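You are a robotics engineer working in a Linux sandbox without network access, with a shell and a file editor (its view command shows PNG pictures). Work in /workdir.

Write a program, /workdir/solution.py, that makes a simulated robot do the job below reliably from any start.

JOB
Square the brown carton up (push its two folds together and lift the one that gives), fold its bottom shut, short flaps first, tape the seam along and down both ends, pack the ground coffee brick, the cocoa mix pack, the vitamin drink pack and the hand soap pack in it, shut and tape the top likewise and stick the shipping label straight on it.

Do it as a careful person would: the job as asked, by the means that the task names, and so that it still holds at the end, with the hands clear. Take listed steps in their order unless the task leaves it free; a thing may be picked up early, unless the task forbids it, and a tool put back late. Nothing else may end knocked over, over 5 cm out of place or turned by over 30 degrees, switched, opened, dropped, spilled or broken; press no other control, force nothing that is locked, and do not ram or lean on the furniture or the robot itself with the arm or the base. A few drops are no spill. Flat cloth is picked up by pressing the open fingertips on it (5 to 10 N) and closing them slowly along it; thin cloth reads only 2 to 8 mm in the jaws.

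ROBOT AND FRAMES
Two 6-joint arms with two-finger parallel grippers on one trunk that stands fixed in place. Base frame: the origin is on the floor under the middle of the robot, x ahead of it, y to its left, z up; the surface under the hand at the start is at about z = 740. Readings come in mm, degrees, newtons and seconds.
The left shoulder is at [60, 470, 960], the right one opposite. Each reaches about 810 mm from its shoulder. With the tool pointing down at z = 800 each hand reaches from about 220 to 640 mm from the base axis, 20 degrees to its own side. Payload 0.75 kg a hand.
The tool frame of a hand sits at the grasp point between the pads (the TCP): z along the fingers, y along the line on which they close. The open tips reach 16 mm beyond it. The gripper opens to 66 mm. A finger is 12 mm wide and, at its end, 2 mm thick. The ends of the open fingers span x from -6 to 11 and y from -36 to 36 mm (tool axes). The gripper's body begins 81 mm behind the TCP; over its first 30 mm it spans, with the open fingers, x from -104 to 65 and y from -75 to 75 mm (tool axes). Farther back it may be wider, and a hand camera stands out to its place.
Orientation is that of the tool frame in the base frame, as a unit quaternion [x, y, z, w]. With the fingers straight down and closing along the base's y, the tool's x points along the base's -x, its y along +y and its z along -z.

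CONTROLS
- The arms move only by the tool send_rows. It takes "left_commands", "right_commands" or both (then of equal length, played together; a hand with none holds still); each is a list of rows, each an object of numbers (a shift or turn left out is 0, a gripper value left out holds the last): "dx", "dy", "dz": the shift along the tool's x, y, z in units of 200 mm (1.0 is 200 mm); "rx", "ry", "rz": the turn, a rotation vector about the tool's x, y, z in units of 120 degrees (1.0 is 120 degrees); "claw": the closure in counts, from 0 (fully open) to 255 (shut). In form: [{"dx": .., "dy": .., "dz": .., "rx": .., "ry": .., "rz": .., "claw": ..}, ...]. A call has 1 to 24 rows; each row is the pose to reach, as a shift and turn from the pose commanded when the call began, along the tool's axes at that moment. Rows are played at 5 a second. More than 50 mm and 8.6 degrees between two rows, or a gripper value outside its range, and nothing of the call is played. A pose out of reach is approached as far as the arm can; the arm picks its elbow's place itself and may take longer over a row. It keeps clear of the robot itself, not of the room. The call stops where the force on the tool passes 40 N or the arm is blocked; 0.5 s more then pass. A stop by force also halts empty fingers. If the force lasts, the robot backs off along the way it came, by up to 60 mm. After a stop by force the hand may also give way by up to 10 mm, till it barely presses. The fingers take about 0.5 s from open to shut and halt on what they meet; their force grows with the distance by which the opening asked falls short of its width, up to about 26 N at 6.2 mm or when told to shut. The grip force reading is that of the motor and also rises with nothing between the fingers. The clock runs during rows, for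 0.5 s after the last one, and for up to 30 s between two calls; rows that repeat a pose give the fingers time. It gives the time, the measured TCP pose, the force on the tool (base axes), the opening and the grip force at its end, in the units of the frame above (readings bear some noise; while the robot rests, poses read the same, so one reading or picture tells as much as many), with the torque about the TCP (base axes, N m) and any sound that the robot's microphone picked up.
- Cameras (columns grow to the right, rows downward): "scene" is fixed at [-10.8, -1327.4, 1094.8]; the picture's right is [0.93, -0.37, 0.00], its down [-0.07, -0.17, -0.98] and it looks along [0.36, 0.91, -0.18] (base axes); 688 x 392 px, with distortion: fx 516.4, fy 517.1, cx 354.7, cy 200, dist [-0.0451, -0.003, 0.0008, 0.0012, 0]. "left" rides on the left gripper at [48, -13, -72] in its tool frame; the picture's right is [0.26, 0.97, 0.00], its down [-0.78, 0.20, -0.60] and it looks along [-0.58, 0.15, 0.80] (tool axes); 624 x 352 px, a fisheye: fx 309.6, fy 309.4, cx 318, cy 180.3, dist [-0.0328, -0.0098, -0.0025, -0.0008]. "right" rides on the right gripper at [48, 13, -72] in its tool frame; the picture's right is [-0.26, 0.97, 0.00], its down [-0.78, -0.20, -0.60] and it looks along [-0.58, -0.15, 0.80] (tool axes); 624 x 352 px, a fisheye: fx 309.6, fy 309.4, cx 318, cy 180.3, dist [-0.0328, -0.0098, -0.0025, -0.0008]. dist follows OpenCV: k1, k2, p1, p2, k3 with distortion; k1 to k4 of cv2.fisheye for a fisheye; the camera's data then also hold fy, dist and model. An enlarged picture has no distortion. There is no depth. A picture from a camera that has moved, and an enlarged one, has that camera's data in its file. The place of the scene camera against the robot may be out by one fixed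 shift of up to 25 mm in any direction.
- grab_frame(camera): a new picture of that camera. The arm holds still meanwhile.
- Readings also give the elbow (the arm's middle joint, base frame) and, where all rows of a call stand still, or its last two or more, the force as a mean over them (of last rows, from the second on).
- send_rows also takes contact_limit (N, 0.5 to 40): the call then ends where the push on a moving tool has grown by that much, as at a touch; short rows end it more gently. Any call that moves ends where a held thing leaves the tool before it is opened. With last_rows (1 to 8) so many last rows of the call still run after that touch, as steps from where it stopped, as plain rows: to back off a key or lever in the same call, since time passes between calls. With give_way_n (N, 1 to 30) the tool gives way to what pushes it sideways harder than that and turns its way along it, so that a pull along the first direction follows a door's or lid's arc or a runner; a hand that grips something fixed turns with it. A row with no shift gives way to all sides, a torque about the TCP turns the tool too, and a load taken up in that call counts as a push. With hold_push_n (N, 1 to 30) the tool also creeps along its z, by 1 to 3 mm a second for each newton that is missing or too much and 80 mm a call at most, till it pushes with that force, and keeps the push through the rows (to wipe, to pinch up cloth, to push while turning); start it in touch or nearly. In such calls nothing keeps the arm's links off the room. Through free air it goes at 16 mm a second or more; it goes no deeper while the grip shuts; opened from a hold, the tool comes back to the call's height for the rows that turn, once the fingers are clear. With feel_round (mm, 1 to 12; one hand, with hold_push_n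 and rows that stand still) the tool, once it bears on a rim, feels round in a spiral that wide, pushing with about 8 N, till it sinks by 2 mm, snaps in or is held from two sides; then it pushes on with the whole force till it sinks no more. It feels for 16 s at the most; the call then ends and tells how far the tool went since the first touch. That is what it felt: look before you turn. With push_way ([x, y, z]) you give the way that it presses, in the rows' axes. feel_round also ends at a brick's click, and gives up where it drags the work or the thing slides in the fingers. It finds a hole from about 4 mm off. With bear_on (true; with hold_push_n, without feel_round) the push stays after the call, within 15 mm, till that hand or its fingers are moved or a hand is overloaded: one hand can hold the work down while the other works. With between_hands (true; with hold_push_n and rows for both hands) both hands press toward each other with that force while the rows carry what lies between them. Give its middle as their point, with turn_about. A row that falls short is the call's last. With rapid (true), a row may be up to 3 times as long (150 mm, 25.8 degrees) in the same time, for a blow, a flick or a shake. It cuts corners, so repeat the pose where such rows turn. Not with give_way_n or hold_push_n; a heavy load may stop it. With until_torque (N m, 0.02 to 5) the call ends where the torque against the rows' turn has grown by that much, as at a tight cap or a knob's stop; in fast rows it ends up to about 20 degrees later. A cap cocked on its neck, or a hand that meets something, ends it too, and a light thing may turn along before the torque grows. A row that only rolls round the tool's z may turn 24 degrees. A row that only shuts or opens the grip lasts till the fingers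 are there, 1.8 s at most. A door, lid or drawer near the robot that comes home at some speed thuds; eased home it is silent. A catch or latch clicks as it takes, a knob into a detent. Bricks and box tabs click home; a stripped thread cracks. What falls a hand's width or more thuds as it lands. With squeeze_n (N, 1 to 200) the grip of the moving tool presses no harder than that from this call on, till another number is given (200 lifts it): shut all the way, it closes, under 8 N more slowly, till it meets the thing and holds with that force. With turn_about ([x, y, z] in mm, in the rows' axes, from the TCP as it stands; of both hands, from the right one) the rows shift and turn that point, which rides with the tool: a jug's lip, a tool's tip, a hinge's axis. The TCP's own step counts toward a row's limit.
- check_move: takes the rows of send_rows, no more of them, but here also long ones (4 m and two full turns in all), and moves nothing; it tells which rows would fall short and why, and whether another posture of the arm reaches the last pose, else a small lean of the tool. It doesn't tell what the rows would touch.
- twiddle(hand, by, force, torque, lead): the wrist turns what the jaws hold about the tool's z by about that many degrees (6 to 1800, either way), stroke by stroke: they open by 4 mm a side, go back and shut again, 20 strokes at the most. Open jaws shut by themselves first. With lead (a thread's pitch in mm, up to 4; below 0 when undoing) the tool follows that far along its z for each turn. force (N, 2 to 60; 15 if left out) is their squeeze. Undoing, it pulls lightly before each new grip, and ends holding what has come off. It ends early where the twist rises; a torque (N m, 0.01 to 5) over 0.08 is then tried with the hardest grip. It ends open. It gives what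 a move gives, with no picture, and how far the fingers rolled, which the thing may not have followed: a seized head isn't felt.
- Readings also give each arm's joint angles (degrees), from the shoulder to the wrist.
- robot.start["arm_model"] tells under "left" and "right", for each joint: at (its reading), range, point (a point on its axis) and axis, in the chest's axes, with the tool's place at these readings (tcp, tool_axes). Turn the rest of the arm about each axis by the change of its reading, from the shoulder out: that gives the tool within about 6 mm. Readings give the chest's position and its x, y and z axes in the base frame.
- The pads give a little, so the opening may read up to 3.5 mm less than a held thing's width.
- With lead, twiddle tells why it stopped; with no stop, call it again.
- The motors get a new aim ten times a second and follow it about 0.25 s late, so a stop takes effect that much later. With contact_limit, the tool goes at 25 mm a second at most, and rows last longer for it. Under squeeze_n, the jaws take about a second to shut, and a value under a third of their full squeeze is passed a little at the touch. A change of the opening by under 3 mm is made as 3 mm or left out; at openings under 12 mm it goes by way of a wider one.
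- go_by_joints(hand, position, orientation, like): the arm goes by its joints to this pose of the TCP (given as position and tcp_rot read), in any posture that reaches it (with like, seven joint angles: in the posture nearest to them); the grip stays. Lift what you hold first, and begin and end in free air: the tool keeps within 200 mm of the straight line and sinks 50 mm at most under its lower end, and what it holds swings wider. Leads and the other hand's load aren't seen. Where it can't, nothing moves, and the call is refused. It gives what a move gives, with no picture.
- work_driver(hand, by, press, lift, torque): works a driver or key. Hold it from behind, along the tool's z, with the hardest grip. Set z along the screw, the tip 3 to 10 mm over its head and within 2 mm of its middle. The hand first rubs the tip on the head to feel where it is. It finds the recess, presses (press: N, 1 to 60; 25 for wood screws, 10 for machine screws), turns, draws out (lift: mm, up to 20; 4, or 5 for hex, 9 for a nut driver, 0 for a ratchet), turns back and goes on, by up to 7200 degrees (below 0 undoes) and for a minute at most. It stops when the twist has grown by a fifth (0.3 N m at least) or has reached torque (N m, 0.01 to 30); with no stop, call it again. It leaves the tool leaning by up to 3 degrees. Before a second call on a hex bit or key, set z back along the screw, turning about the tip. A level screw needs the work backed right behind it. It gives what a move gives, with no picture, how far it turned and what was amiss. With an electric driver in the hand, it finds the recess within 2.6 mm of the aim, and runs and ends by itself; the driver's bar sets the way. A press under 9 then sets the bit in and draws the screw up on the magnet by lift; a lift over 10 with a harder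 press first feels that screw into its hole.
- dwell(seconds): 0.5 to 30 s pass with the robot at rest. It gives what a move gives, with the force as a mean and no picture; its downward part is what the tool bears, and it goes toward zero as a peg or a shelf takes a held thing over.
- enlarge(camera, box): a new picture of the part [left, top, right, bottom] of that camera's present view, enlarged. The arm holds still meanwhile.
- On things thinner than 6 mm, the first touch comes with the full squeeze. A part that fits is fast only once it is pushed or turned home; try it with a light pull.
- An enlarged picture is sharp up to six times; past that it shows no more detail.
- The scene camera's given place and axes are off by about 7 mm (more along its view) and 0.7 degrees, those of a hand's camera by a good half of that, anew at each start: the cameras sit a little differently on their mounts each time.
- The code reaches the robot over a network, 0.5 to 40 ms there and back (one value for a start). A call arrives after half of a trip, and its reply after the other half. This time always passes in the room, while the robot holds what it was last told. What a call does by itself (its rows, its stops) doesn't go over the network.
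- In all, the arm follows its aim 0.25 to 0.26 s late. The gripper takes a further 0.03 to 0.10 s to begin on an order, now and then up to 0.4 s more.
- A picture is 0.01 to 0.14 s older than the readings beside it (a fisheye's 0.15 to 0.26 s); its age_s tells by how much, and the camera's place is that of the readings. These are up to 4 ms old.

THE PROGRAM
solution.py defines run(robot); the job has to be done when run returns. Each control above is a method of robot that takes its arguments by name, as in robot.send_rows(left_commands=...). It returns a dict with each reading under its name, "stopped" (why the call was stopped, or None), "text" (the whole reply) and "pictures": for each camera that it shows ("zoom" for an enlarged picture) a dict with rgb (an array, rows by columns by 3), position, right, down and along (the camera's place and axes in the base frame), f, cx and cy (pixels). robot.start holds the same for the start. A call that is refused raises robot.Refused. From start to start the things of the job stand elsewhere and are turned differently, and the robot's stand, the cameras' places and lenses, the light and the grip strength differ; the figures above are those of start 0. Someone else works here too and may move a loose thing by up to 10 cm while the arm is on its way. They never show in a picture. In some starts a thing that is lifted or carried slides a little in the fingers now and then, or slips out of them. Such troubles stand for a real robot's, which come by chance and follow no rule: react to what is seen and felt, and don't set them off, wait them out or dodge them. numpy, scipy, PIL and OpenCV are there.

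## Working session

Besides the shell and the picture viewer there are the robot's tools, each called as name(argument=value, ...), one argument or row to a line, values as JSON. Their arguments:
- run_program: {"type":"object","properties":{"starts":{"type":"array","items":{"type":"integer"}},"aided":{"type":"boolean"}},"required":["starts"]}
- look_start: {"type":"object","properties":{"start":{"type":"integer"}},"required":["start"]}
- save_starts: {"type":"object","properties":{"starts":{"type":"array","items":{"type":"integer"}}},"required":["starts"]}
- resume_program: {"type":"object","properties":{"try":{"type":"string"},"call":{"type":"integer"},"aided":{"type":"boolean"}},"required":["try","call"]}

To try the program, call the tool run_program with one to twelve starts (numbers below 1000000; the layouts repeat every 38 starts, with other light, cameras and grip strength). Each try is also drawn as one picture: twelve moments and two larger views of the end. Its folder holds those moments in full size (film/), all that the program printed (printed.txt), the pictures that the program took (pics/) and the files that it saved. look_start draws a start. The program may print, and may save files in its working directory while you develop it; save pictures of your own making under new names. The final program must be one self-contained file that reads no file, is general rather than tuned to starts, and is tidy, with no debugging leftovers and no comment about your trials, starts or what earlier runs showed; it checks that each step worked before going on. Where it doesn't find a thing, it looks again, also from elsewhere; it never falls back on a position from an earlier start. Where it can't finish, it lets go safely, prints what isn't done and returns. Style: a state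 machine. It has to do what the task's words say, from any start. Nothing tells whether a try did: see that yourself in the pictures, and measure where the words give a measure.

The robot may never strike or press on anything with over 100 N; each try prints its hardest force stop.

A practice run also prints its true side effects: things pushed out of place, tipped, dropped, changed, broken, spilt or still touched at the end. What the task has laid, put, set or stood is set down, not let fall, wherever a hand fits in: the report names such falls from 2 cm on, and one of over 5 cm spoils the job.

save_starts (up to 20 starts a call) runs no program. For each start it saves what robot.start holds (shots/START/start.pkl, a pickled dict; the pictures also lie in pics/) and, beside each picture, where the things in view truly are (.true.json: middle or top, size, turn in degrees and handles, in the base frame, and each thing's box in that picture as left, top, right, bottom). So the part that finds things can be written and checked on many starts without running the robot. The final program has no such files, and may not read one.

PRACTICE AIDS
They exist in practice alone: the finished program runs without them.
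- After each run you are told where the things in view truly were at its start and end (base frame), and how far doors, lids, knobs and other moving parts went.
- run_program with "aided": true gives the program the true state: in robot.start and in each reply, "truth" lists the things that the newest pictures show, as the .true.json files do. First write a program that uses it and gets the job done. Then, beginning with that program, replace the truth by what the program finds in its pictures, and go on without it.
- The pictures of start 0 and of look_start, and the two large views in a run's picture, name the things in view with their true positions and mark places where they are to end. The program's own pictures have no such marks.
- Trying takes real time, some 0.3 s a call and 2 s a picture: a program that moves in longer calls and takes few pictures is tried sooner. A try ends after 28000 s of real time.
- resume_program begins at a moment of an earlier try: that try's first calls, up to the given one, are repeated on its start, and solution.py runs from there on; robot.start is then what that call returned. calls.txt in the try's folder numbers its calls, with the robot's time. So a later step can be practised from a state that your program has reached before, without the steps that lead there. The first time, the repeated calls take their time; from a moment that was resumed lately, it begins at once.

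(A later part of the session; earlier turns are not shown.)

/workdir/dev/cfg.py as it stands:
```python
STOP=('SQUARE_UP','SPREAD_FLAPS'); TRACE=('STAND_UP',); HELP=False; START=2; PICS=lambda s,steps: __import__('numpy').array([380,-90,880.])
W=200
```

View /workdir/pics/s.png

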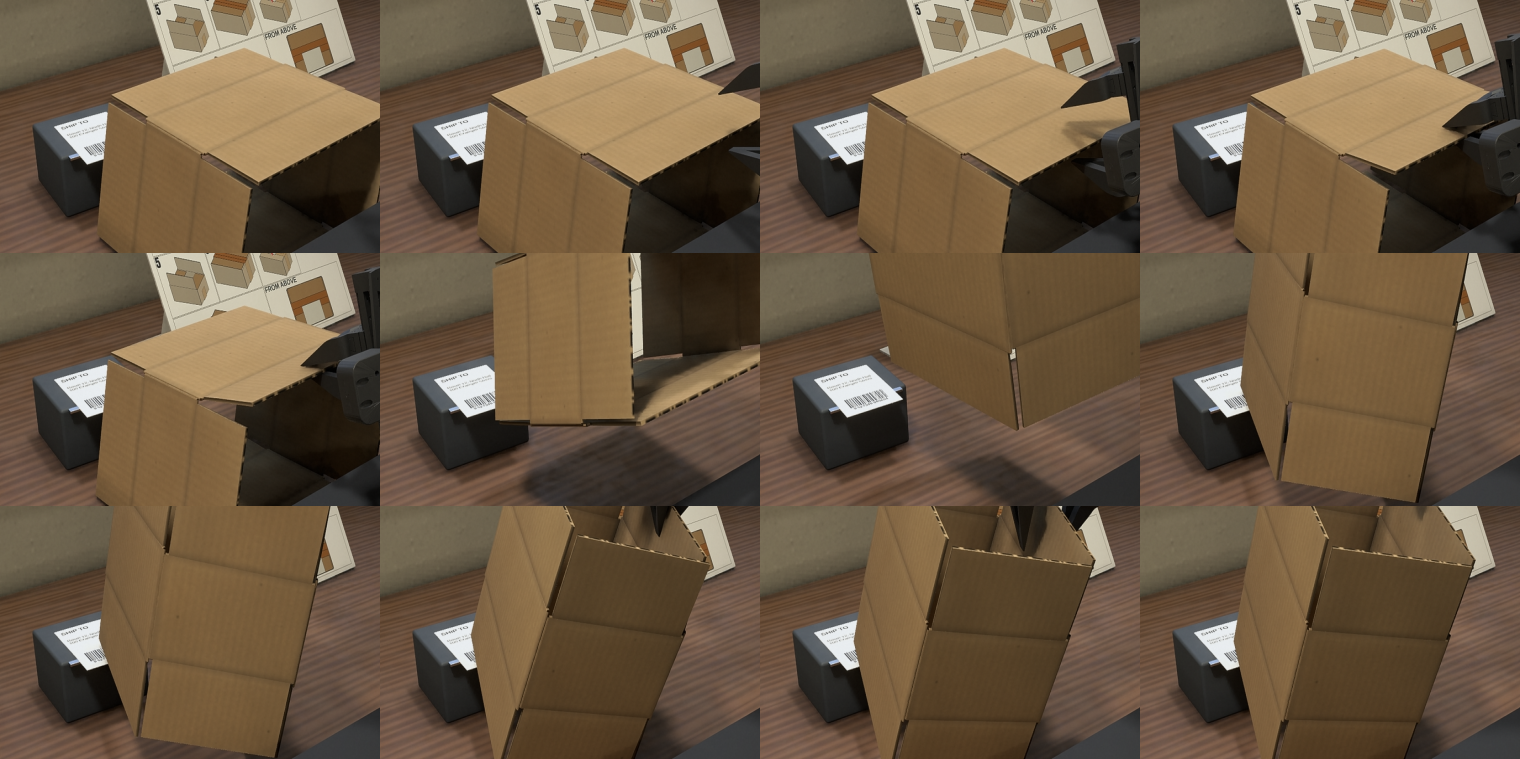

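```bash
cd /workdir && echo "STOP=('CHECK_SQUARE',); TRACE=('STAND_UP',); HELP=False; START=0; PICS=None" > dev/cfg.py; ls runs/092_start0/ck runs/092_start4/ck | grep -E "STAND|LABEL|TAPE_SEAM"; cat src/d_sight.py | sed -n 1,260p
```

```text
0184_STAND_UP_t321.pkl
0288_TAPE_SEAM_t526.pkl
0603_TAPE_SEAM_t1091.pkl
0702_FETCH_LABEL_t1256.pkl
0708_STICK_LABEL_t1271.pkl
0723_PRESS_LABEL_t1301.pkl
0162_STAND_UP_t278.pkl
0268_TAPE_SEAM_t483.pkl
0612_TAPE_SEAM_t1089.pkl
0711_FETCH_LABEL_t1251.pkl
0717_STICK_LABEL_t1266.pkl
0733_PRESS_LABEL_t1298.pkl


# ---------------------------------------------------------------------------------------------
# Measuring in pictures
# ---------------------------------------------------------------------------------------------

def above(value, limit, softness):
    return np.clip(0.5 + (value - limit) / softness, 0, 1)


def chroma(rgb):
    logs = np.log(rgb + 4)
    return logs[..., 0] - logs[..., 1], logs[..., 1] - logs[..., 2]


def card_chroma(views, carton=None):
    """The carton's colour as one camera shows it: the densest bright tan in its pictures, or on the flat carton."""
    rgb = np.concatenate([view.rgb.reshape(-1, 3) for view in views])
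    if carton:
        points = at(carton.frame(), list(itertools.product(range(-100, 251, 5), range(-115, 116, 5), [10])))
        rgb = np.concatenate([sample(view.rgb, view.project(points[view.sees(points)])) for view in views])
    rgb = rgb[(rgb[:, 0] > 110) & (rgb[:, 0] < 248)]
    counts, a_bins, b_bins = np.histogram2d(*chroma(rgb), (40, 36), ((0.13, 0.33), (0.26, 0.44)), weights=rgb[:, 1] ** 2)
    i, j = np.unravel_index(cv2.GaussianBlur(counts, (0, 0), 1.5).argmax(), counts.shape)
    return (a_bins[i] + 0.0025, b_bins[j] + 0.0025) if counts.any() else views[0].arm.card


def tint_map(rgb, card, tint):
    """How much each pixel has the named colour, 0 to 1. Colours are told relative to the carton's."""
    a, b = chroma(rgb)
    burnt = rgb.min(2) > 235
    a, b, light = np.where(burnt, -0.21, a - card[0]), np.where(burnt, -0.31, b - card[1]), rgb.max(2)
    redness = a - 0.75 * b
    border = 0.2 * b + 0.17 - 0.22 * above(rgb[..., 0], 243, 10)    # of yellow and orange; glare cuts the red off
    tests = {
        "card": lambda: (above(0.06, redness, 0.04), above(b, -0.11, 0.05), above(0.2, b, 0.1), above(a, -0.26, 0.1)),
        "wood": lambda: (above(redness, 0.06, 0.04), above(0.32, redness, 0.1), above(0.22, b, 0.1), above(b, -0.3, 0.1)),
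        "yellow": lambda: (above(-0.15, redness, 0.06), above(b, 0.1, 0.1), above(border, a, 0.05), above(a, -0.28, 0.08)),
        "orange": lambda: (above(b, 0.11, 0.06), above(a, border, 0.05), above(b + 0.22, a, 0.1)),
        "tape": lambda: (above(b, 0.11, 0.06), above(a, 0.2 * b - 0.05, 0.05), above(b + 0.15, a, 0.1)),
        "purple": lambda: (above(-0.5, b, 0.15), above(redness, 0.33, 0.1)),
        "green": lambda: (above(-0.36, a, 0.15), above(b, -0.3, 0.1)),
        "red": lambda: (above(redness, 0.5, 0.2), above(0.25, b, 0.1), above(b, -0.5, 0.1)),
        "white": lambda: (above(-0.19, b, 0.06), above(-0.12, a, 0.06), above(a, -0.36, 0.06), above(light, 160, 40)),
    }[tint]()
    result = np.prod(tests + (above(light, 30, 20),), axis=0).astype(np.float32)
    return result if tint in ("card", "wood", "red") else without_lettering(result)


def without_lettering(shares):
    """Fills each patch of a tint up to its convex hull."""
    mask = cv2.morphologyEx((shares > 0.5).astype(np.uint8), cv2.MORPH_OPEN, np.ones((3, 3)))
    mask = cv2.morphologyEx(mask, cv2.MORPH_CLOSE, cv2.getStructuringElement(cv2.MORPH_ELLIPSE, (9, 9)))
    filled = np.zeros_like(shares)
    for patch in cv2.findContours(mask, cv2.RETR_EXTERNAL, cv2.CHAIN_APPROX_SIMPLE)[0]:
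        cv2.fillConvexPoly(filled, cv2.convexHull(patch), 1)
    return np.maximum(shares, cv2.erode(filled, np.ones((3, 3))))


def sample(image, pixels):
    """The image's values at the pixels (columns, rows); zero outside of it."""
    shape, count = pixels.shape[:-1], pixels.size // 2
    grid = np.zeros((-(-max(count, 1) // 1000) * 1000, 2), np.float32)
    grid[:count] = np.clip(pixels.reshape(-1, 2), -9, 9999)
    values = cv2.remap(image, grid.reshape(-1, 1000, 2), None, cv2.INTER_LINEAR)
    return values.reshape(-1, *image.shape[2:])[:count].reshape(shape + image.shape[2:])


class View:
    """A picture of a hand's camera, with where the arms stood for it."""

    def __init__(self, picture, rig, side):
        self.arm, self.q = rig[side], rig[side].q.copy()
        self.rgb = cv2.GaussianBlur(picture["rgb"].astype(np.float32), (0, 0), 0.7)
        self.focus, self.middle = vec(picture["f"], picture["fy"]), vec(picture["cx"], picture["cy"])
        self.distortion = np.r_[picture["dist"][::-1], 1]
        self.jitter = np.zeros(6)
        self.tints = {}
        self.free = self.free_pixels(rig)

    def camera(self, errors=None, jitter=None):
        jitter = self.jitter if jitter is None else jitter
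        errors = self.arm.errors if errors is None else errors
        return camera_pose(self.arm.side, self.q, errors) @ pose(jitter[:3], turn_matrix(jitter[3:]))

    def eye(self):
        return self.camera()[:3, 3]

    def project(self, points, camera=None):
        camera = self.camera() if camera is None else camera
        local = (points - camera[:3, 3]) @ camera[:3, :3]
        radius = np.hypot(local[..., 0], local[..., 1]) + 1e-9
        angle = np.minimum(np.arctan2(radius, local[..., 2]), 1.4)
        return self.middle + self.focus * local[..., :2] * (angle * np.polyval(self.distortion, angle**2) / radius)[..., None]

    def rays(self, pixels):
        flat = (pixels - self.middle) / self.focus
        radius = np.linalg.norm(flat, axis=-1) + 1e-9
        angle = np.minimum(radius, 1.2)
        for _ in range(8):
            angle = np.minimum(radius / np.polyval(self.distortion, angle**2), 1.4)
        local = np.concatenate([flat * (np.sin(angle) / radius)[..., None], np.cos(angle)[..., None]], -1)
        return local @ self.camera()[:3, :3].T

    def free_pixels(self, rig):
        """1 where the picture shows neither the robot nor the lens's rim."""
        height, width = self.rgb.shape[:2]
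        grid = np.stack(np.meshgrid(np.arange(2, width, 4), np.arange(2, height, 4)), -1).astype(float)
        opening = max(self.arm.width, 0)
        screens = finger_boxes(self.arm.tool(), opening, 2) + rig[other(self.arm.side)].own_boxes()
        covered = hidden(self.eye(), self.eye() + 500 * self.rays(grid).reshape(-1, 3), screens).reshape(grid.shape[:2])
        covered |= np.linalg.norm(grid - self.middle, axis=-1) > 303
        covered = cv2.dilate(covered.astype(np.uint8), np.ones((3, 3)))
        return cv2.resize(1 - covered, (width, height), interpolation=cv2.INTER_NEAREST).astype(np.float32)

    def tint(self, name):
        if name not in self.tints:
            self.tints[name] = tint_map(self.rgb, self.arm.card, name)
        return self.tints[name]

    def sees(self, points, screens=()):
        return (sample(self.free, self.project(points)) > 0.99) & ~hidden(self.eye(), points, screens)


def contour(piece, eye, spacing):
    """Points on a part's outline as the eye sees it, with the outline's direction, in the part's frame."""
    half, local = piece.half, at(inv(piece.place), eye)
    if piece.kind == "disc":
        angles = np.linspace(0, 2 * np.pi, max(12, int(2 * np.pi * half[0] / spacing)), endpoint=False)
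        ring = np.column_stack([np.cos(angles), np.sin(angles), 0 * angles])
        return ring * half[0] + Z * half[2] * np.sign(local[2]), np.cross(Z, ring)
    points, ways, thin = [], [], int(np.argmin(half))
    for k in range(3):
        i, j = (k + 1) % 3, (k + 2) % 3
        count = max(1, round(2 * half[k] / spacing))
        for si, sj in ((1, 1), (1, -1), (-1, 1), (-1, -1)):
            if piece.kind == "solid":
                shown = (si * local[i] > half[i]) != (sj * local[j] > half[j])
            else:
                shown = k != thin and (si if thin == i else sj) * local[thin] > 0
            if shown:
                edge = np.zeros((count, 3))
                edge[:, i], edge[:, j] = si * half[i], sj * half[j]
                edge[:, k] = ((np.arange(count) + 0.5) / count * 2 - 1) * half[k]
                points.append(edge)
                ways.append(np.tile(np.eye(3)[k], (count, 1)))
    return (np.concatenate(points), np.concatenate(ways)) if points else (np.zeros((0, 3)), np.zeros((0, 3)))


class Outline:
    """The visible outline of one thing in one view, as points that are tied to its parts."""

    def __init__(self, view, thing, screens, spacing=9):
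        self.view, self.thing = view, thing
        camera, parts = view.camera(), thing.parts(thing.values)
        eye = camera[:3, 3]
        found = [(i, *contour(p, eye, max(3, spacing * norm(p.place[:3, 3] - eye) / 310)))
                 for i, p in enumerate(parts) if p.kind]
        self.owner = np.concatenate([np.full(len(points), i) for i, points, _ in found])
        self.local = np.concatenate([points for _, points, _ in found])
        places = np.array([p.place for p in parts])[self.owner]
        points = self.points(parts)
        ways = np.einsum("nij,nj->ni", places[:, :3, :3], np.concatenate([ways for _, _, ways in found]))
        outward = np.cross(ways, points - eye)
        outward /= np.linalg.norm(outward, axis=1, keepdims=True) + 1e-9
        outward *= np.where(((points - places[:, :3, 3]) * outward).sum(1) < 0, -1, 1)[:, None]
        own = [(p.place, p.half) for p in parts if p.kind != "disc"]
        keep = view.sees(points + 0.7 * outward, own + list(screens)) & (np.linalg.norm(points - eye, axis=1) < 650)
        self.owner, self.local, self.outward = self.owner[keep], self.local[keep], outward[keep]
        points, ways = points[keep], ways[keep]
        tinted = [(p.place, p.half) for p in parts if p.kind]
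        self.outer = ~hidden(eye, eye + 9 * (points + 5 * self.outward - eye), tinted)
        self.pixels = view.project(points, camera)
        along = view.project(points + ways, camera) - self.pixels
        along /= np.linalg.norm(along, axis=1, keepdims=True) + 1e-9
        self.normals = np.column_stack([-along[:, 1], along[:, 0]])
        flip = ((view.project(points + self.outward, camera) - self.pixels) * self.normals).sum(1) < 0
        self.normals[flip] *= -1

    def points(self, parts):
        places = np.array([p.place for p in parts])[self.owner]
        return np.einsum("nij,nj->ni", places[:, :3, :3], self.local) + places[:, :3, 3]

    def edges(self, radius, plain):
        """For each point, how far outward the picture's edge lies (pixels), and whether one was found.

        An edge is a change of colour where the thing's tint ends; plain is the weight of other changes.
        """
        step = 0.5 if radius < 8 else 1.0
        side = round(3 / step)
        offsets = step * np.arange(-round(radius / step) - side, round(radius / step) + side + 1)
        grid = self.pixels[:, None] + offsets[:, None] * self.normals[:, None]
        along = (self.normals[:, ::-1] * (1, -1))[:, None]
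        colours = sum(sample(self.view.rgb, grid + k * along) for k in (-1.5, 0, 1.5)) / 3
        tints = np.cumsum(sample(self.view.tint(self.thing.tint), grid), 1)
        free = sample(self.view.free, grid) > 0.99
        count = len(offsets) - 2 * side

        def moved(array, by):
            return array[:, side + by:side + by + count]

        near = max(1, round(0.5 / step))
        change = np.linalg.norm(moved(colours, near) - moved(colours, -near), axis=2) / (2 * near * step)
        change /= moved(colours, 0).mean(2) + 30
        ending = (moved(tints, -1) - moved(tints, -side) - moved(tints, side - 1) + moved(tints, 0)) / (side - 1)
        window = 1 - 0.5 * (offsets[side:-side] / radius) ** 2
        score = np.sqrt(change) * (plain + np.maximum(ending, 0)) * window * (moved(free, -side) & moved(free, side))
        rows, best = np.arange(len(score)), score.argmax(1)
        found = (score[rows, best] > 0.05) & (change[rows, best] > 0.025) & (best > 0) & (best < count - 1)
        for _ in range(2):
            best = np.clip(best, 1, count - 2)
            best = best - 1 + np.column_stack([change[rows, best + k] for k in (-1, 0, 1)]).argmax(1)
        best = np.clip(best, 1, count - 2)
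        a, b, c = (change[rows, best + k] for k in (-1, 0, 1))
        return offsets[side + best] + step * np.clip(0.5 * (a - c) / np.minimum(a - 2 * b + c, -1e-9), -1, 1), found


ERROR_DOUBT = np.r_[[2.5] * 6, [15] * 3, [3.5] * 3, [0.45] * 3]
JITTER_DOUBT = vec(0.4, 0.4, 0.4, 0.08, 0.08, 0.08)


def fit(views, things, radii, screens=(), calibrate=False, plain=0.0):
    """Moves the things, and with calibrate the arms' errors too, till their outlines lie on the pictures' edges.

    Returns, for each thing, how many points of its silhouette lie on an edge and how many are in view.
    """
    arms = list(dict.fromkeys(view.arm for view in views)) if calibrate else []
    blocks = [(thing, "values", thing.values.copy(), thing.doubt()) for thing in things]
    blocks += [(arm, "errors", np.zeros(15), ERROR_DOUBT) for arm in arms]
    blocks += [(view, "jitter", np.zeros(6), JITTER_DOUBT) for view in views]
    ends = np.cumsum([len(block[2]) for block in blocks])
    columns = {block[0]: np.arange(end - len(block[2]), end) for block, end in zip(blocks, ends)}
    expected, doubt = (np.concatenate([block[i] for block in blocks]) for i in (2, 3))
    support = {}
    for radius in radii:
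        now = np.concatenate([getattr(owner, name) for owner, name, _, _ in blocks])
        variants = {thing: [thing.parts(thing.values + 0.02 * e) for e in np.vstack([0 * thing.values, np.eye(len(thing.values))])]
                    for thing in things}
        slopes, misses, support = [], [], {thing: np.zeros(2, int) for thing in things}
        for view in views:
            camera = view.camera()
            cameras = [(columns[view][i], view.camera(jitter=view.jitter + 0.02 * e)) for i, e in enumerate(np.eye(6))]
            if calibrate:
                cameras += [(columns[view.arm][i], view.camera(view.arm.errors + 0.02 * e)) for i, e in enumerate(np.eye(15))]
            for thing in things:
                others = [(p.place, p.half) for o in things if o is not thing for p in variants[o][0]]
                outline = Outline(view, thing, others + list(screens))
                if len(outline.pixels) < 4:
                    continue
                offsets, found = outline.edges(radius, plain)
                support[thing] += (outline.outer & found & (np.abs(offsets) < 1.5)).sum(), outline.outer.sum()
                points = outline.points(variants[thing][0])
                moves = [(column, view.project(points, moved)) for column, moved in cameras]
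                moves += [(column, view.project(outline.points(parts), camera))
                          for column, parts in zip(columns[thing], variants[thing][1:])]
                slope = np.zeros((len(points), len(now)))
                for column, pixels in moves:
                    slope[:, column] = ((pixels - outline.pixels) * outline.normals).sum(1) / 0.02
                slopes.append(slope[found] * doubt)
                misses.append(offsets[found])
```

resume_program(
  try="092_start0",
  call=184,
  aided=true,
)

```text
start 0: the program ran to its end; ended at 353 s after 12 calls; force stops 0; side effects: none; picture: runs/094_start0/film.png
truly, at the start (base frame, mm): brown carton middle [420.0, -235.0, 742.0], turned -90.0 degrees; ground coffee brick middle [357.0, -82.0, 760.0], turned -180.0 degrees; brown carton inside top [375.0, -235.0, 818.0], turned -90.0 degrees; cocoa mix pack middle [340.0, 152.0, 758.0], turned -61.0 degrees; vitamin drink pack middle [445.0, -30.0, 755.0], turned -90.0 degrees; hand soap pack middle [308.0, 38.0, 755.0], turned -145.0 degrees; shipping label middle [545.0, 0.0, 815.0], turned -90.0 degrees; label feeder middle [571.0, 0.0, 777.0], turned -90.0 degrees; brown carton back wall middle [420.0, -385.0, 751.0], turned to 178.0 degrees (shut 90.0, open 0.0); brown carton back bottom flap middle [331.0, -385.0, 751.0], turned to 0.0 degrees (shut 90.0, open 0.0); brown carton front bottom flap middle [331.0, -235.0, 742.0], turned to 0.0 degrees (shut 90.0, open 0.0); brown carton left wall middle [420.0, -200.0, 748.0], turned to 2.0 degrees (shut 90.0, open 0.0); brown carton left bottom flap middle [335.0, -200.0, 748.0], turned to 0.0 degrees (shut 90.0, open 0.0); brown carton right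 wall middle [420.0, -420.0, 744.0], turned to 2.0 degrees (shut 90.0, open 0.0); brown carton right bottom flap middle [335.0, -420.0, 744.0], turned to -0.0 degrees (shut 90.0, open 0.0); brown carton back top flap middle [509.0, -385.0, 751.0], turned to 0.0 degrees (shut 90.0, open 0.0)
truly, at the end (base frame, mm): brown carton middle [400.0, -72.0, 936.0], turned 164.0 degrees; ground coffee brick middle [310.0, 249.0, 760.0], turned -1.0 degrees; brown carton inside top [377.0, -156.0, 921.0], turned 164.0 degrees; cocoa mix pack middle [548.0, 266.0, 758.0], turned 1.0 degrees; vitamin drink pack middle [470.0, 191.0, 755.0], turned 1.0 degrees; hand soap pack middle [429.0, 265.0, 755.0], turned 180.0 degrees; shipping label middle [545.0, 0.0, 815.0], turned -90.0 degrees; brown carton front bottom flap middle [385.0, -126.0, 1004.0], turned to -0.9 degrees (shut 90.0, open 0.0); brown carton right bottom flap middle [262.0, -150.0, 952.0], turned to -0.0 degrees (shut 90.0, open 0.0); brown carton back bottom flap middle [353.0, -240.0, 906.0], turned to 0.4 degrees (shut 90.0, open 0.0); brown carton right wall middle [277.0, -98.0, 886.0], turned to 89.9 degrees (shut 90.0, open 0.0); brown carton left bottom flap middle [477.0, -211.0, 952.0], turned to 0.0 degrees (shut 90.0, open 0.0); brown carton back wall middle [368.0, -186.0, 837.0], turned to 90.1 degrees (shut 90.0, open 0.0); brown carton left wall middle [492.0, -159.0, 886.0], turned to 89.9 degrees (shut 90.0, open 0.0); brown carton front top flap middle [415.0, -18.0, 867.0], turned to 1.2 degrees (shut 90.0, open 0.0); brown carton right top flap middle [291.0, -46.0, 821.0], turned to -0.0 degrees (shut 90.0, open 0.0)
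truly, parts that move: brown carton back wall turns from 90 (shut) to 0 (open) degrees: 178 at the start, 45 to 178 on the way, 90.1 at the end; brown carton back bottom flap turns from 90 (shut) to 0 (open) degrees: 0 at the start, -9.8 to 8.6 on the way, 0.4 at the end; brown carton front bottom flap turns from 90 (shut) to 0 (open) degrees: 0 at the start, -0.9 to 0.4 on the way, -0.9 at the end; brown carton left wall turns from 90 (shut) to 0 (open) degrees: 2 at the start, 2 to 135 on the way, 89.9 at the end; brown carton left bottom flap turns from 90 (shut) to 0 (open) degrees: 0 at the start, 0 to 0 on the way, 0 at the end; brown carton right wall turns from 90 (shut) to 0 (open) degrees: 2 at the start, 2 to 135 on the way, 89.9 at the end; brown carton right bottom flap turns from 90 (shut) to 0 (open) degrees: -0 at the start, -0 to -0 on the way, -0 at the end; brown carton back top flap turns from 90 (shut) to 0 (open) degrees: 0 at the start, -0.9 to 0 on the way, -0.6 at the end
```

```bash
cd /workdir && cat runs/094_start0/out.txt | cut -c1-170 | head -20;  sed -n 260,381p src/d_sight.py
```

```text
0.3 from /workdir/runs/092_start0/ck/0184_STAND_UP_t321.pkl
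184 t=321 STAND_UP
  185 r[51,-125,356] lag[22,11,188] F[3,1,-1] w50  T[338,-180,742] yaw -84 tilt 0 lW77
  186 r[26,-135,173] lag[-2,-1,1] F[-1,-2,2] w50  T[338,-180,742] yaw -84 tilt 0 lW77
  187 r[19,-90,149] lag[0,0,1] F[2,0,3] w50  T[338,-180,742] yaw -84 tilt 0 lW77
  188 r[18,-88,151] lag[-1,1,2] F[4,-3,8] w7  T[340,-172,742] yaw -85 tilt 0 bB-7 lW74
  189 r[18,-87,167] lag[-1,0,0] F[1,0,-3] w3  T[328,-170,748] yaw -85 tilt 4 bB-10 lW73
  190 r[-66,-167,143] lag[0,1,0] F[1,1,-3] w3  T[280,-182,891] yaw -85 tilt 23 bB2 lW74
  191 r[-21,-104,198] lag[-13,-18,116] F[1,5,2] w3  T[342,-39,1002] yaw -176 tilt 82 bB-1 lW74
  192 r[-6,-83,84] lag[2,0,2] F[-1,-2,4] w3  T[421,-15,943] yaw 161 tilt 102 bB2 lW78
  193 r[-8,-83,82] lag[1,0,-1] F[-1,-3,2] w3  T[419,-14,941] yaw 161 tilt 102 bB2 lW78
  194 r[-7,-82,45] lag[1,0,9] F[-1,-9,21] w3  T[398,-3,924] yaw 158 tilt 109 bB9 lT3 lW93
  195 r[-7,-83,45] lag[1,0,9] F[0,-1,0] w44  T[396,-11,927] yaw 159 tilt 111 lT3 lW93
  196 r[-21,-91,94] lag[-2,2,0] F[0,-3,0] w44  T[400,-71,936] yaw 165 tilt 130 fT1 lT3 lW90
196 t=353 CHECK_SQUARE
                misses.append(offsets[found])
        if not slopes:
            break
        A, b, noise = np.concatenate(slopes), np.concatenate(misses), max(0.7, radius / 4)
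        back = (expected - now) / np.maximum(doubt, 1e-9)
        change, weights = np.zeros(len(now)), np.ones(len(b))
        for widen in (3, 2, 1, 1, 1):
            weights = 1 / (1 + ((b - A @ change) / (noise * widen)) ** 2) / (2 * noise) ** 2
            change = np.linalg.solve(A.T @ (A * weights[:, None]) + np.eye(len(now)), A.T @ (weights * b) + back)
        for owner, name, _, _ in blocks:
            setattr(owner, name, (now + change * doubt)[columns[owner]])
    return support


Area = namedtuple("Area", "x y step")
WHOLE_TABLE = Area(np.arange(120, 860, 4.0), np.arange(-900, 760, 4.0), 4.0)


def area_round(place, radius, step=3.0):
    return Area(*(np.arange(middle - radius, middle + radius, step) for middle in place[:2]), step)


def cells_of(area, height):
    return np.stack(np.meshgrid(area.x, area.y, [height], indexing="ij"), -1)[:, :, 0]


def top_view(views, tint, height, area, screens=()):
    """A map of the level plane at this height: how much each cell has the tint, and by how many views it is seen."""
    points = cells_of(area, height).reshape(-1, 3)
    total, count = np.zeros((2, len(points)))
    for view in views:
        near = np.flatnonzero(np.linalg.norm(points - view.eye(), axis=1) < 2.6 * (view.eye()[2] - height))
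        near = near[view.sees(points[near], screens)]
        total[near] += sample(view.tint(tint), view.project(points[near]))
        count[near] += 1
    return (total / np.maximum(count, 1)).reshape(len(area.x), -1), count.reshape(len(area.x), -1)


def find(thing, views, area, taken=()):
    """Puts the thing where its footprint best matches the views from above. Returns the match, up to 1.

    Its middle is not looked for in the boxes that are taken.
    """
    shares, count = top_view(views, thing.tint, thing.top, area)
    shares *= np.minimum(count, 2) / min(2, len(views))
    allowed = np.all([distances(cells_of(area, TABLE + 10), *b) > 0 for b in taken], 0)
    tinted = [p for p in thing.parts(np.r_[0, 0, 0, thing.values[3:]]) if p.kind]
    corners = skin([(p.place, p.half) for p in tinted], 500)
    middle = np.r_[(corners.min(0) + corners.max(0))[:2] / 2, 0]
    cells = int(np.linalg.norm((corners - middle)[:, :2], axis=1).max() / area.step) + 6
    grid = cells_of(Area(*[np.arange(-cells, cells + 1) * area.step] * 2, area.step), 0)
    best = -1
    for yaw in range(0, thing.period, 5):
        inside = np.zeros(grid.shape[:2], np.uint8)
        for p in tinted:
            local = (grid @ rot(Z, yaw) + middle + p.place[2, 3] * Z - p.place[:3, 3]) @ p.place[:3, :3]
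            inside |= np.hypot(local[..., 0], local[..., 1]) < p.half[0] if p.kind == "disc" else \
                (np.abs(local) < p.half + 1).all(-1)
        ring = cv2.dilate(inside, np.ones((9, 9))) - inside
        match = cv2.filter2D(shares, -1, inside / inside.sum() - 0.8 * ring / ring.sum(), borderType=cv2.BORDER_CONSTANT)
        match = np.where(allowed, match, -1)
        if match.max() > best:
            best = match.max()
            i, j = np.unravel_index(match.argmax(), match.shape)
            thing.values = np.r_[vec(area.x[i], area.y[j]) - (rot(Z, yaw) @ middle)[:2], yaw, thing.values[3:]]
    return best


def search(thing, views):
    """The thing's values with the place, anywhere near its last one, at which its silhouette best covers its tint."""
    shifts = range(-140, 141, 20)
    spots = thing.values[:3] + np.array(list(itertools.product(shifts, shifts, range(-48, 49, 12))))
    corners = at(inv(thing.frame()), thing.landmarks())
    points, cover = np.array([at(flat_pose(*spot), corners) for spot in spots]), np.zeros(len(spots))
    for view in views:
        gains = ((2 * view.tint(thing.tint) - 1) * view.free)[::4, ::4]
        for i, pixels in enumerate((view.project(points) / 4).round().astype(np.int32)):
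            cover[i] += (gains * cv2.fillConvexPoly(np.zeros(gains.shape, np.uint8), cv2.convexHull(pixels), 1)).sum()
    return np.r_[spots[cover.argmax()], thing.values[3:]]


def tape_shows(view, points, across):
    """Whether both halves of the tape show at each of these points of its track: more orange or glossier than the card."""
    beside = (-50, -40, 40, 50)
    colours = sample(view.rgb, view.project(points[:, None] + np.outer((-15, -9, 9, 15, *beside), across)))
    orange, light = chroma(colours)[1], np.log(colours[..., 0] + 4)
    gains = np.maximum(orange[:, :4] - np.median(orange[:, 4:], 1)[:, None], light[:, :4] - light[:, 4:].max(1)[:, None])
    print("   gains", np.round(gains.reshape(-1, 2, 2).max(2).min(1) * 100).astype(int)) #DEV
    return (gains.reshape(-1, 2, 2).max(2) > 0.08).all(1)


def slit_darkness(carton, views):
    """How much darker a flat carton is where the slits between its upper flaps should be, than beside them."""
    along = Carton.WIDTH - Carton.LENGTH / 2 + np.arange(-12, 12.1, 1.0)
    across = np.r_[-118:-58:4, 60:120:4]
    points = at(carton.frame(), np.stack(np.meshgrid(along, across, [10], indexing="ij"), -1).reshape(-1, 3))
    dips = [0]
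    for view in views:
        seen = view.sees(points).reshape(len(along), -1).all(0)
        if seen.sum() > 5:
            profile = sample(view.rgb, view.project(points)).mean(1).reshape(len(along), -1)[:, seen].mean(1)
            dips.append(1 - profile.min() / np.median(profile))
    return np.mean(dips)


def table_limits(views):
    """The table's near and left edges, and boxes for the leaflet that stands at its back."""
    area = WHOLE_TABLE
    wood, count = top_view(views, "wood", TABLE, area)

    def edge(profile, places, low, high, otherwise):
        steps = np.convolve(profile, np.r_[[0.2] * 5, [-0.2] * 5], "same") * ((places > low) & (places < high))
        return places[steps.argmax()] if steps.max() > 0.25 else otherwise

    middle, beside = np.abs(area.y + 100) < 350, np.abs(area.x - 480) < 180
    near = edge(np.percentile(wood[:, middle], 60, axis=1), area.x, 150, 340, 200)
    left = edge(-np.percentile(wood[beside], 60, axis=0), area.y, 180, 700, 450)
    last = np.array([area.x[(column > 0.2) & (area.x < 830)].max(initial=0) for column in wood.T])
    blocked = (last > 520) & (last < 800) & (area.y > -700) & (area.y < left - 50) & (count[area.x < 830][-1] > 0)
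    leaflet = [box(pose((last[band][blocked[band]].min(), area.y[band].mean(), TABLE), rot(Y, 25)), (0, 150), span(100), (0, 330))
               for band in np.array_split(np.arange(len(last)), len(last) // 20) if blocked[band].sum() > 4]
    return near, left, leaflet
```

```bash
cd /workdir && grep -h " insp " runs/092_start*/out.txt | awk '{print $3, $4}' | sort | awk '{b=sprintf("%.2f",int($1*20)/20); c[b" "$2]++} END{for(k in c) print k,c[k]}' | sort | tr '\n' ';'; echo; grep -H " insp 0\.[45]" runs/092_start*/out.txt | cut -c6-150 | head -20; grep -A1 -h "STAND_UP" runs/092_start*/out.txt | head -0; for s in 0 1 4 5 6 7 8; do grep -A3 "STAND_UP" runs/092_start$s/out.txt | grep insp; done; cat src/a_geometry.py | grep -E "^def |^[A-Z_]+ ?(,.*)?=" | tr '\n' ' ' | cut -c1-2500
```

```text
0.45 tube 1;0.55 uptur 4;0.60 uprig 1;0.60 uptur 6;0.65 tube 1;0.65 uprig 6;0.65 uptur 7;0.70 tube 2;0.70 uprig 20;0.70 uptur 6;0.75 tube 4;0.75 uprig 36;0.75 uptur 14;0.80 tube 1;0.80 uprig 29;0.80 uptur 18;0.85 uprig 11;0.85 uptur 2;
092_start0/out.txt:  278 insp 0.55 uptur [340,-84,-13,86,90,90,90,90] err [-11,4,0,-1,0,0,0,0] 
092_start2/out.txt:  213 insp 0.46 tube [354,-66,-105,61,0,0,0,0] err [-34,-51,-84,-28,0,0,0,0] tilt 104
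092_start5/out.txt:  350 insp 0.59 uptur [407,-82,-6,87,90,90,90,90] err [-2,0,0,-1,0,0,0,0] 
092_start5/out.txt:  462 insp 0.58 uptur [409,-83,-7,87,90,90,90,90] err [-3,0,0,-1,0,0,0,0] 
092_start5/out.txt:  519 insp 0.57 uptur [409,-82,-7,87,90,90,90,90] err [-2,0,1,-1,0,0,0,0] 
  201 insp 0.72 uptur [367,-84,-18,76,-3,-2,-1,0] err [-10,3,1,0,-3,-2,-2,2] 
  185 insp 0.82 uptur [361,-58,-18,76,-3,-1,-2,0] err [0,0,0,0,-3,-1,-2,2] 
  181 insp 0.81 uptur [367,-58,-18,73,-3,-2,-2,1] err [-2,0,-1,0,-3,-2,-2,2] 
  205 insp 0.81 uptur [407,-79,-11,76,-4,3,-2,0] err [-2,0,0,0,-4,3,-2,2] 
  224 insp 0.76 uptur [369,-76,-16,73,-3,-2,-2,0] err [2,-5,-1,0,-3,-2,-3,1] 
  175 insp 0.81 uptur [393,-74,-10,75,-2,0,-2,-1] err [3,0,0,0,-2,0,-2,1] 
  165 insp 0.81 uptur [382,-59,-18,74,-3,-3,-2,0] err [-5,2,0,0,-3,-3,-2,1] 
X, Y, Z = np.eye(3) LEFT, RIGHT = "left", "right" SIDES = (LEFT, RIGHT) SIGN = {LEFT: 1, RIGHT: -1} TABLE = 740.0 def vec(*values): def norm(v): def unit(v): def sincos(angle): def wrap(angle, period=360): def rot(axis, angle): def turn_vector(R): def turn_matrix(v): def pose(place=(0, 0, 0), R=None): def flat_pose(x, y, yaw, z=TABLE): def yaw_of(M): def inv(M): def at(M, points): def shift(M, by): def backed(M, distance): def about(M, point, axis, angle): def aim(z, x): def leant(toward, angle, x): def placed(point, R, tool_point): def gap_between(A, B): def between(A, B, shares): def dense(way, step=25, turn=10): def box(M, x, y, z): def grown(boxes, by): def rod(a, b, radius): def skin(boxes, step=20): def distances(points, M, half): def clearance(points, boxes, enough=100.0): def hidden(eye, points, boxes, slack=1.0): SHOULDER = {LEFT: vec(60, 470, 960), RIGHT: vec(60, -470, 960)} UPPER_ARM, FOREARM, WRIST_TO_TCP = vec(60, 0, 300), 300.0, 200.0 JOINT_RANGE = np.array([[-175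, 175], [-104, 70], [2, 178], [-175, 175], [-105, 126], [-175, 175]], float) TOOL_AXES = np.array([[0, 0, 1], [0, 1, 0], [-1, 0, 0]], float) TIP = vec(2.5, 0, 16) OPEN, SHUT, FULL_SQUEEZE = 66.0, 0.0, 200 def links(side, q): def forward(side, q): def jacobian(side, q): def inverse(side, M): def joint_margin(q): def reach(side, M): def nominal_mount(side): def finger_boxes(M, opening, spare=0.0): def hand_boxes(M, opening): 
```

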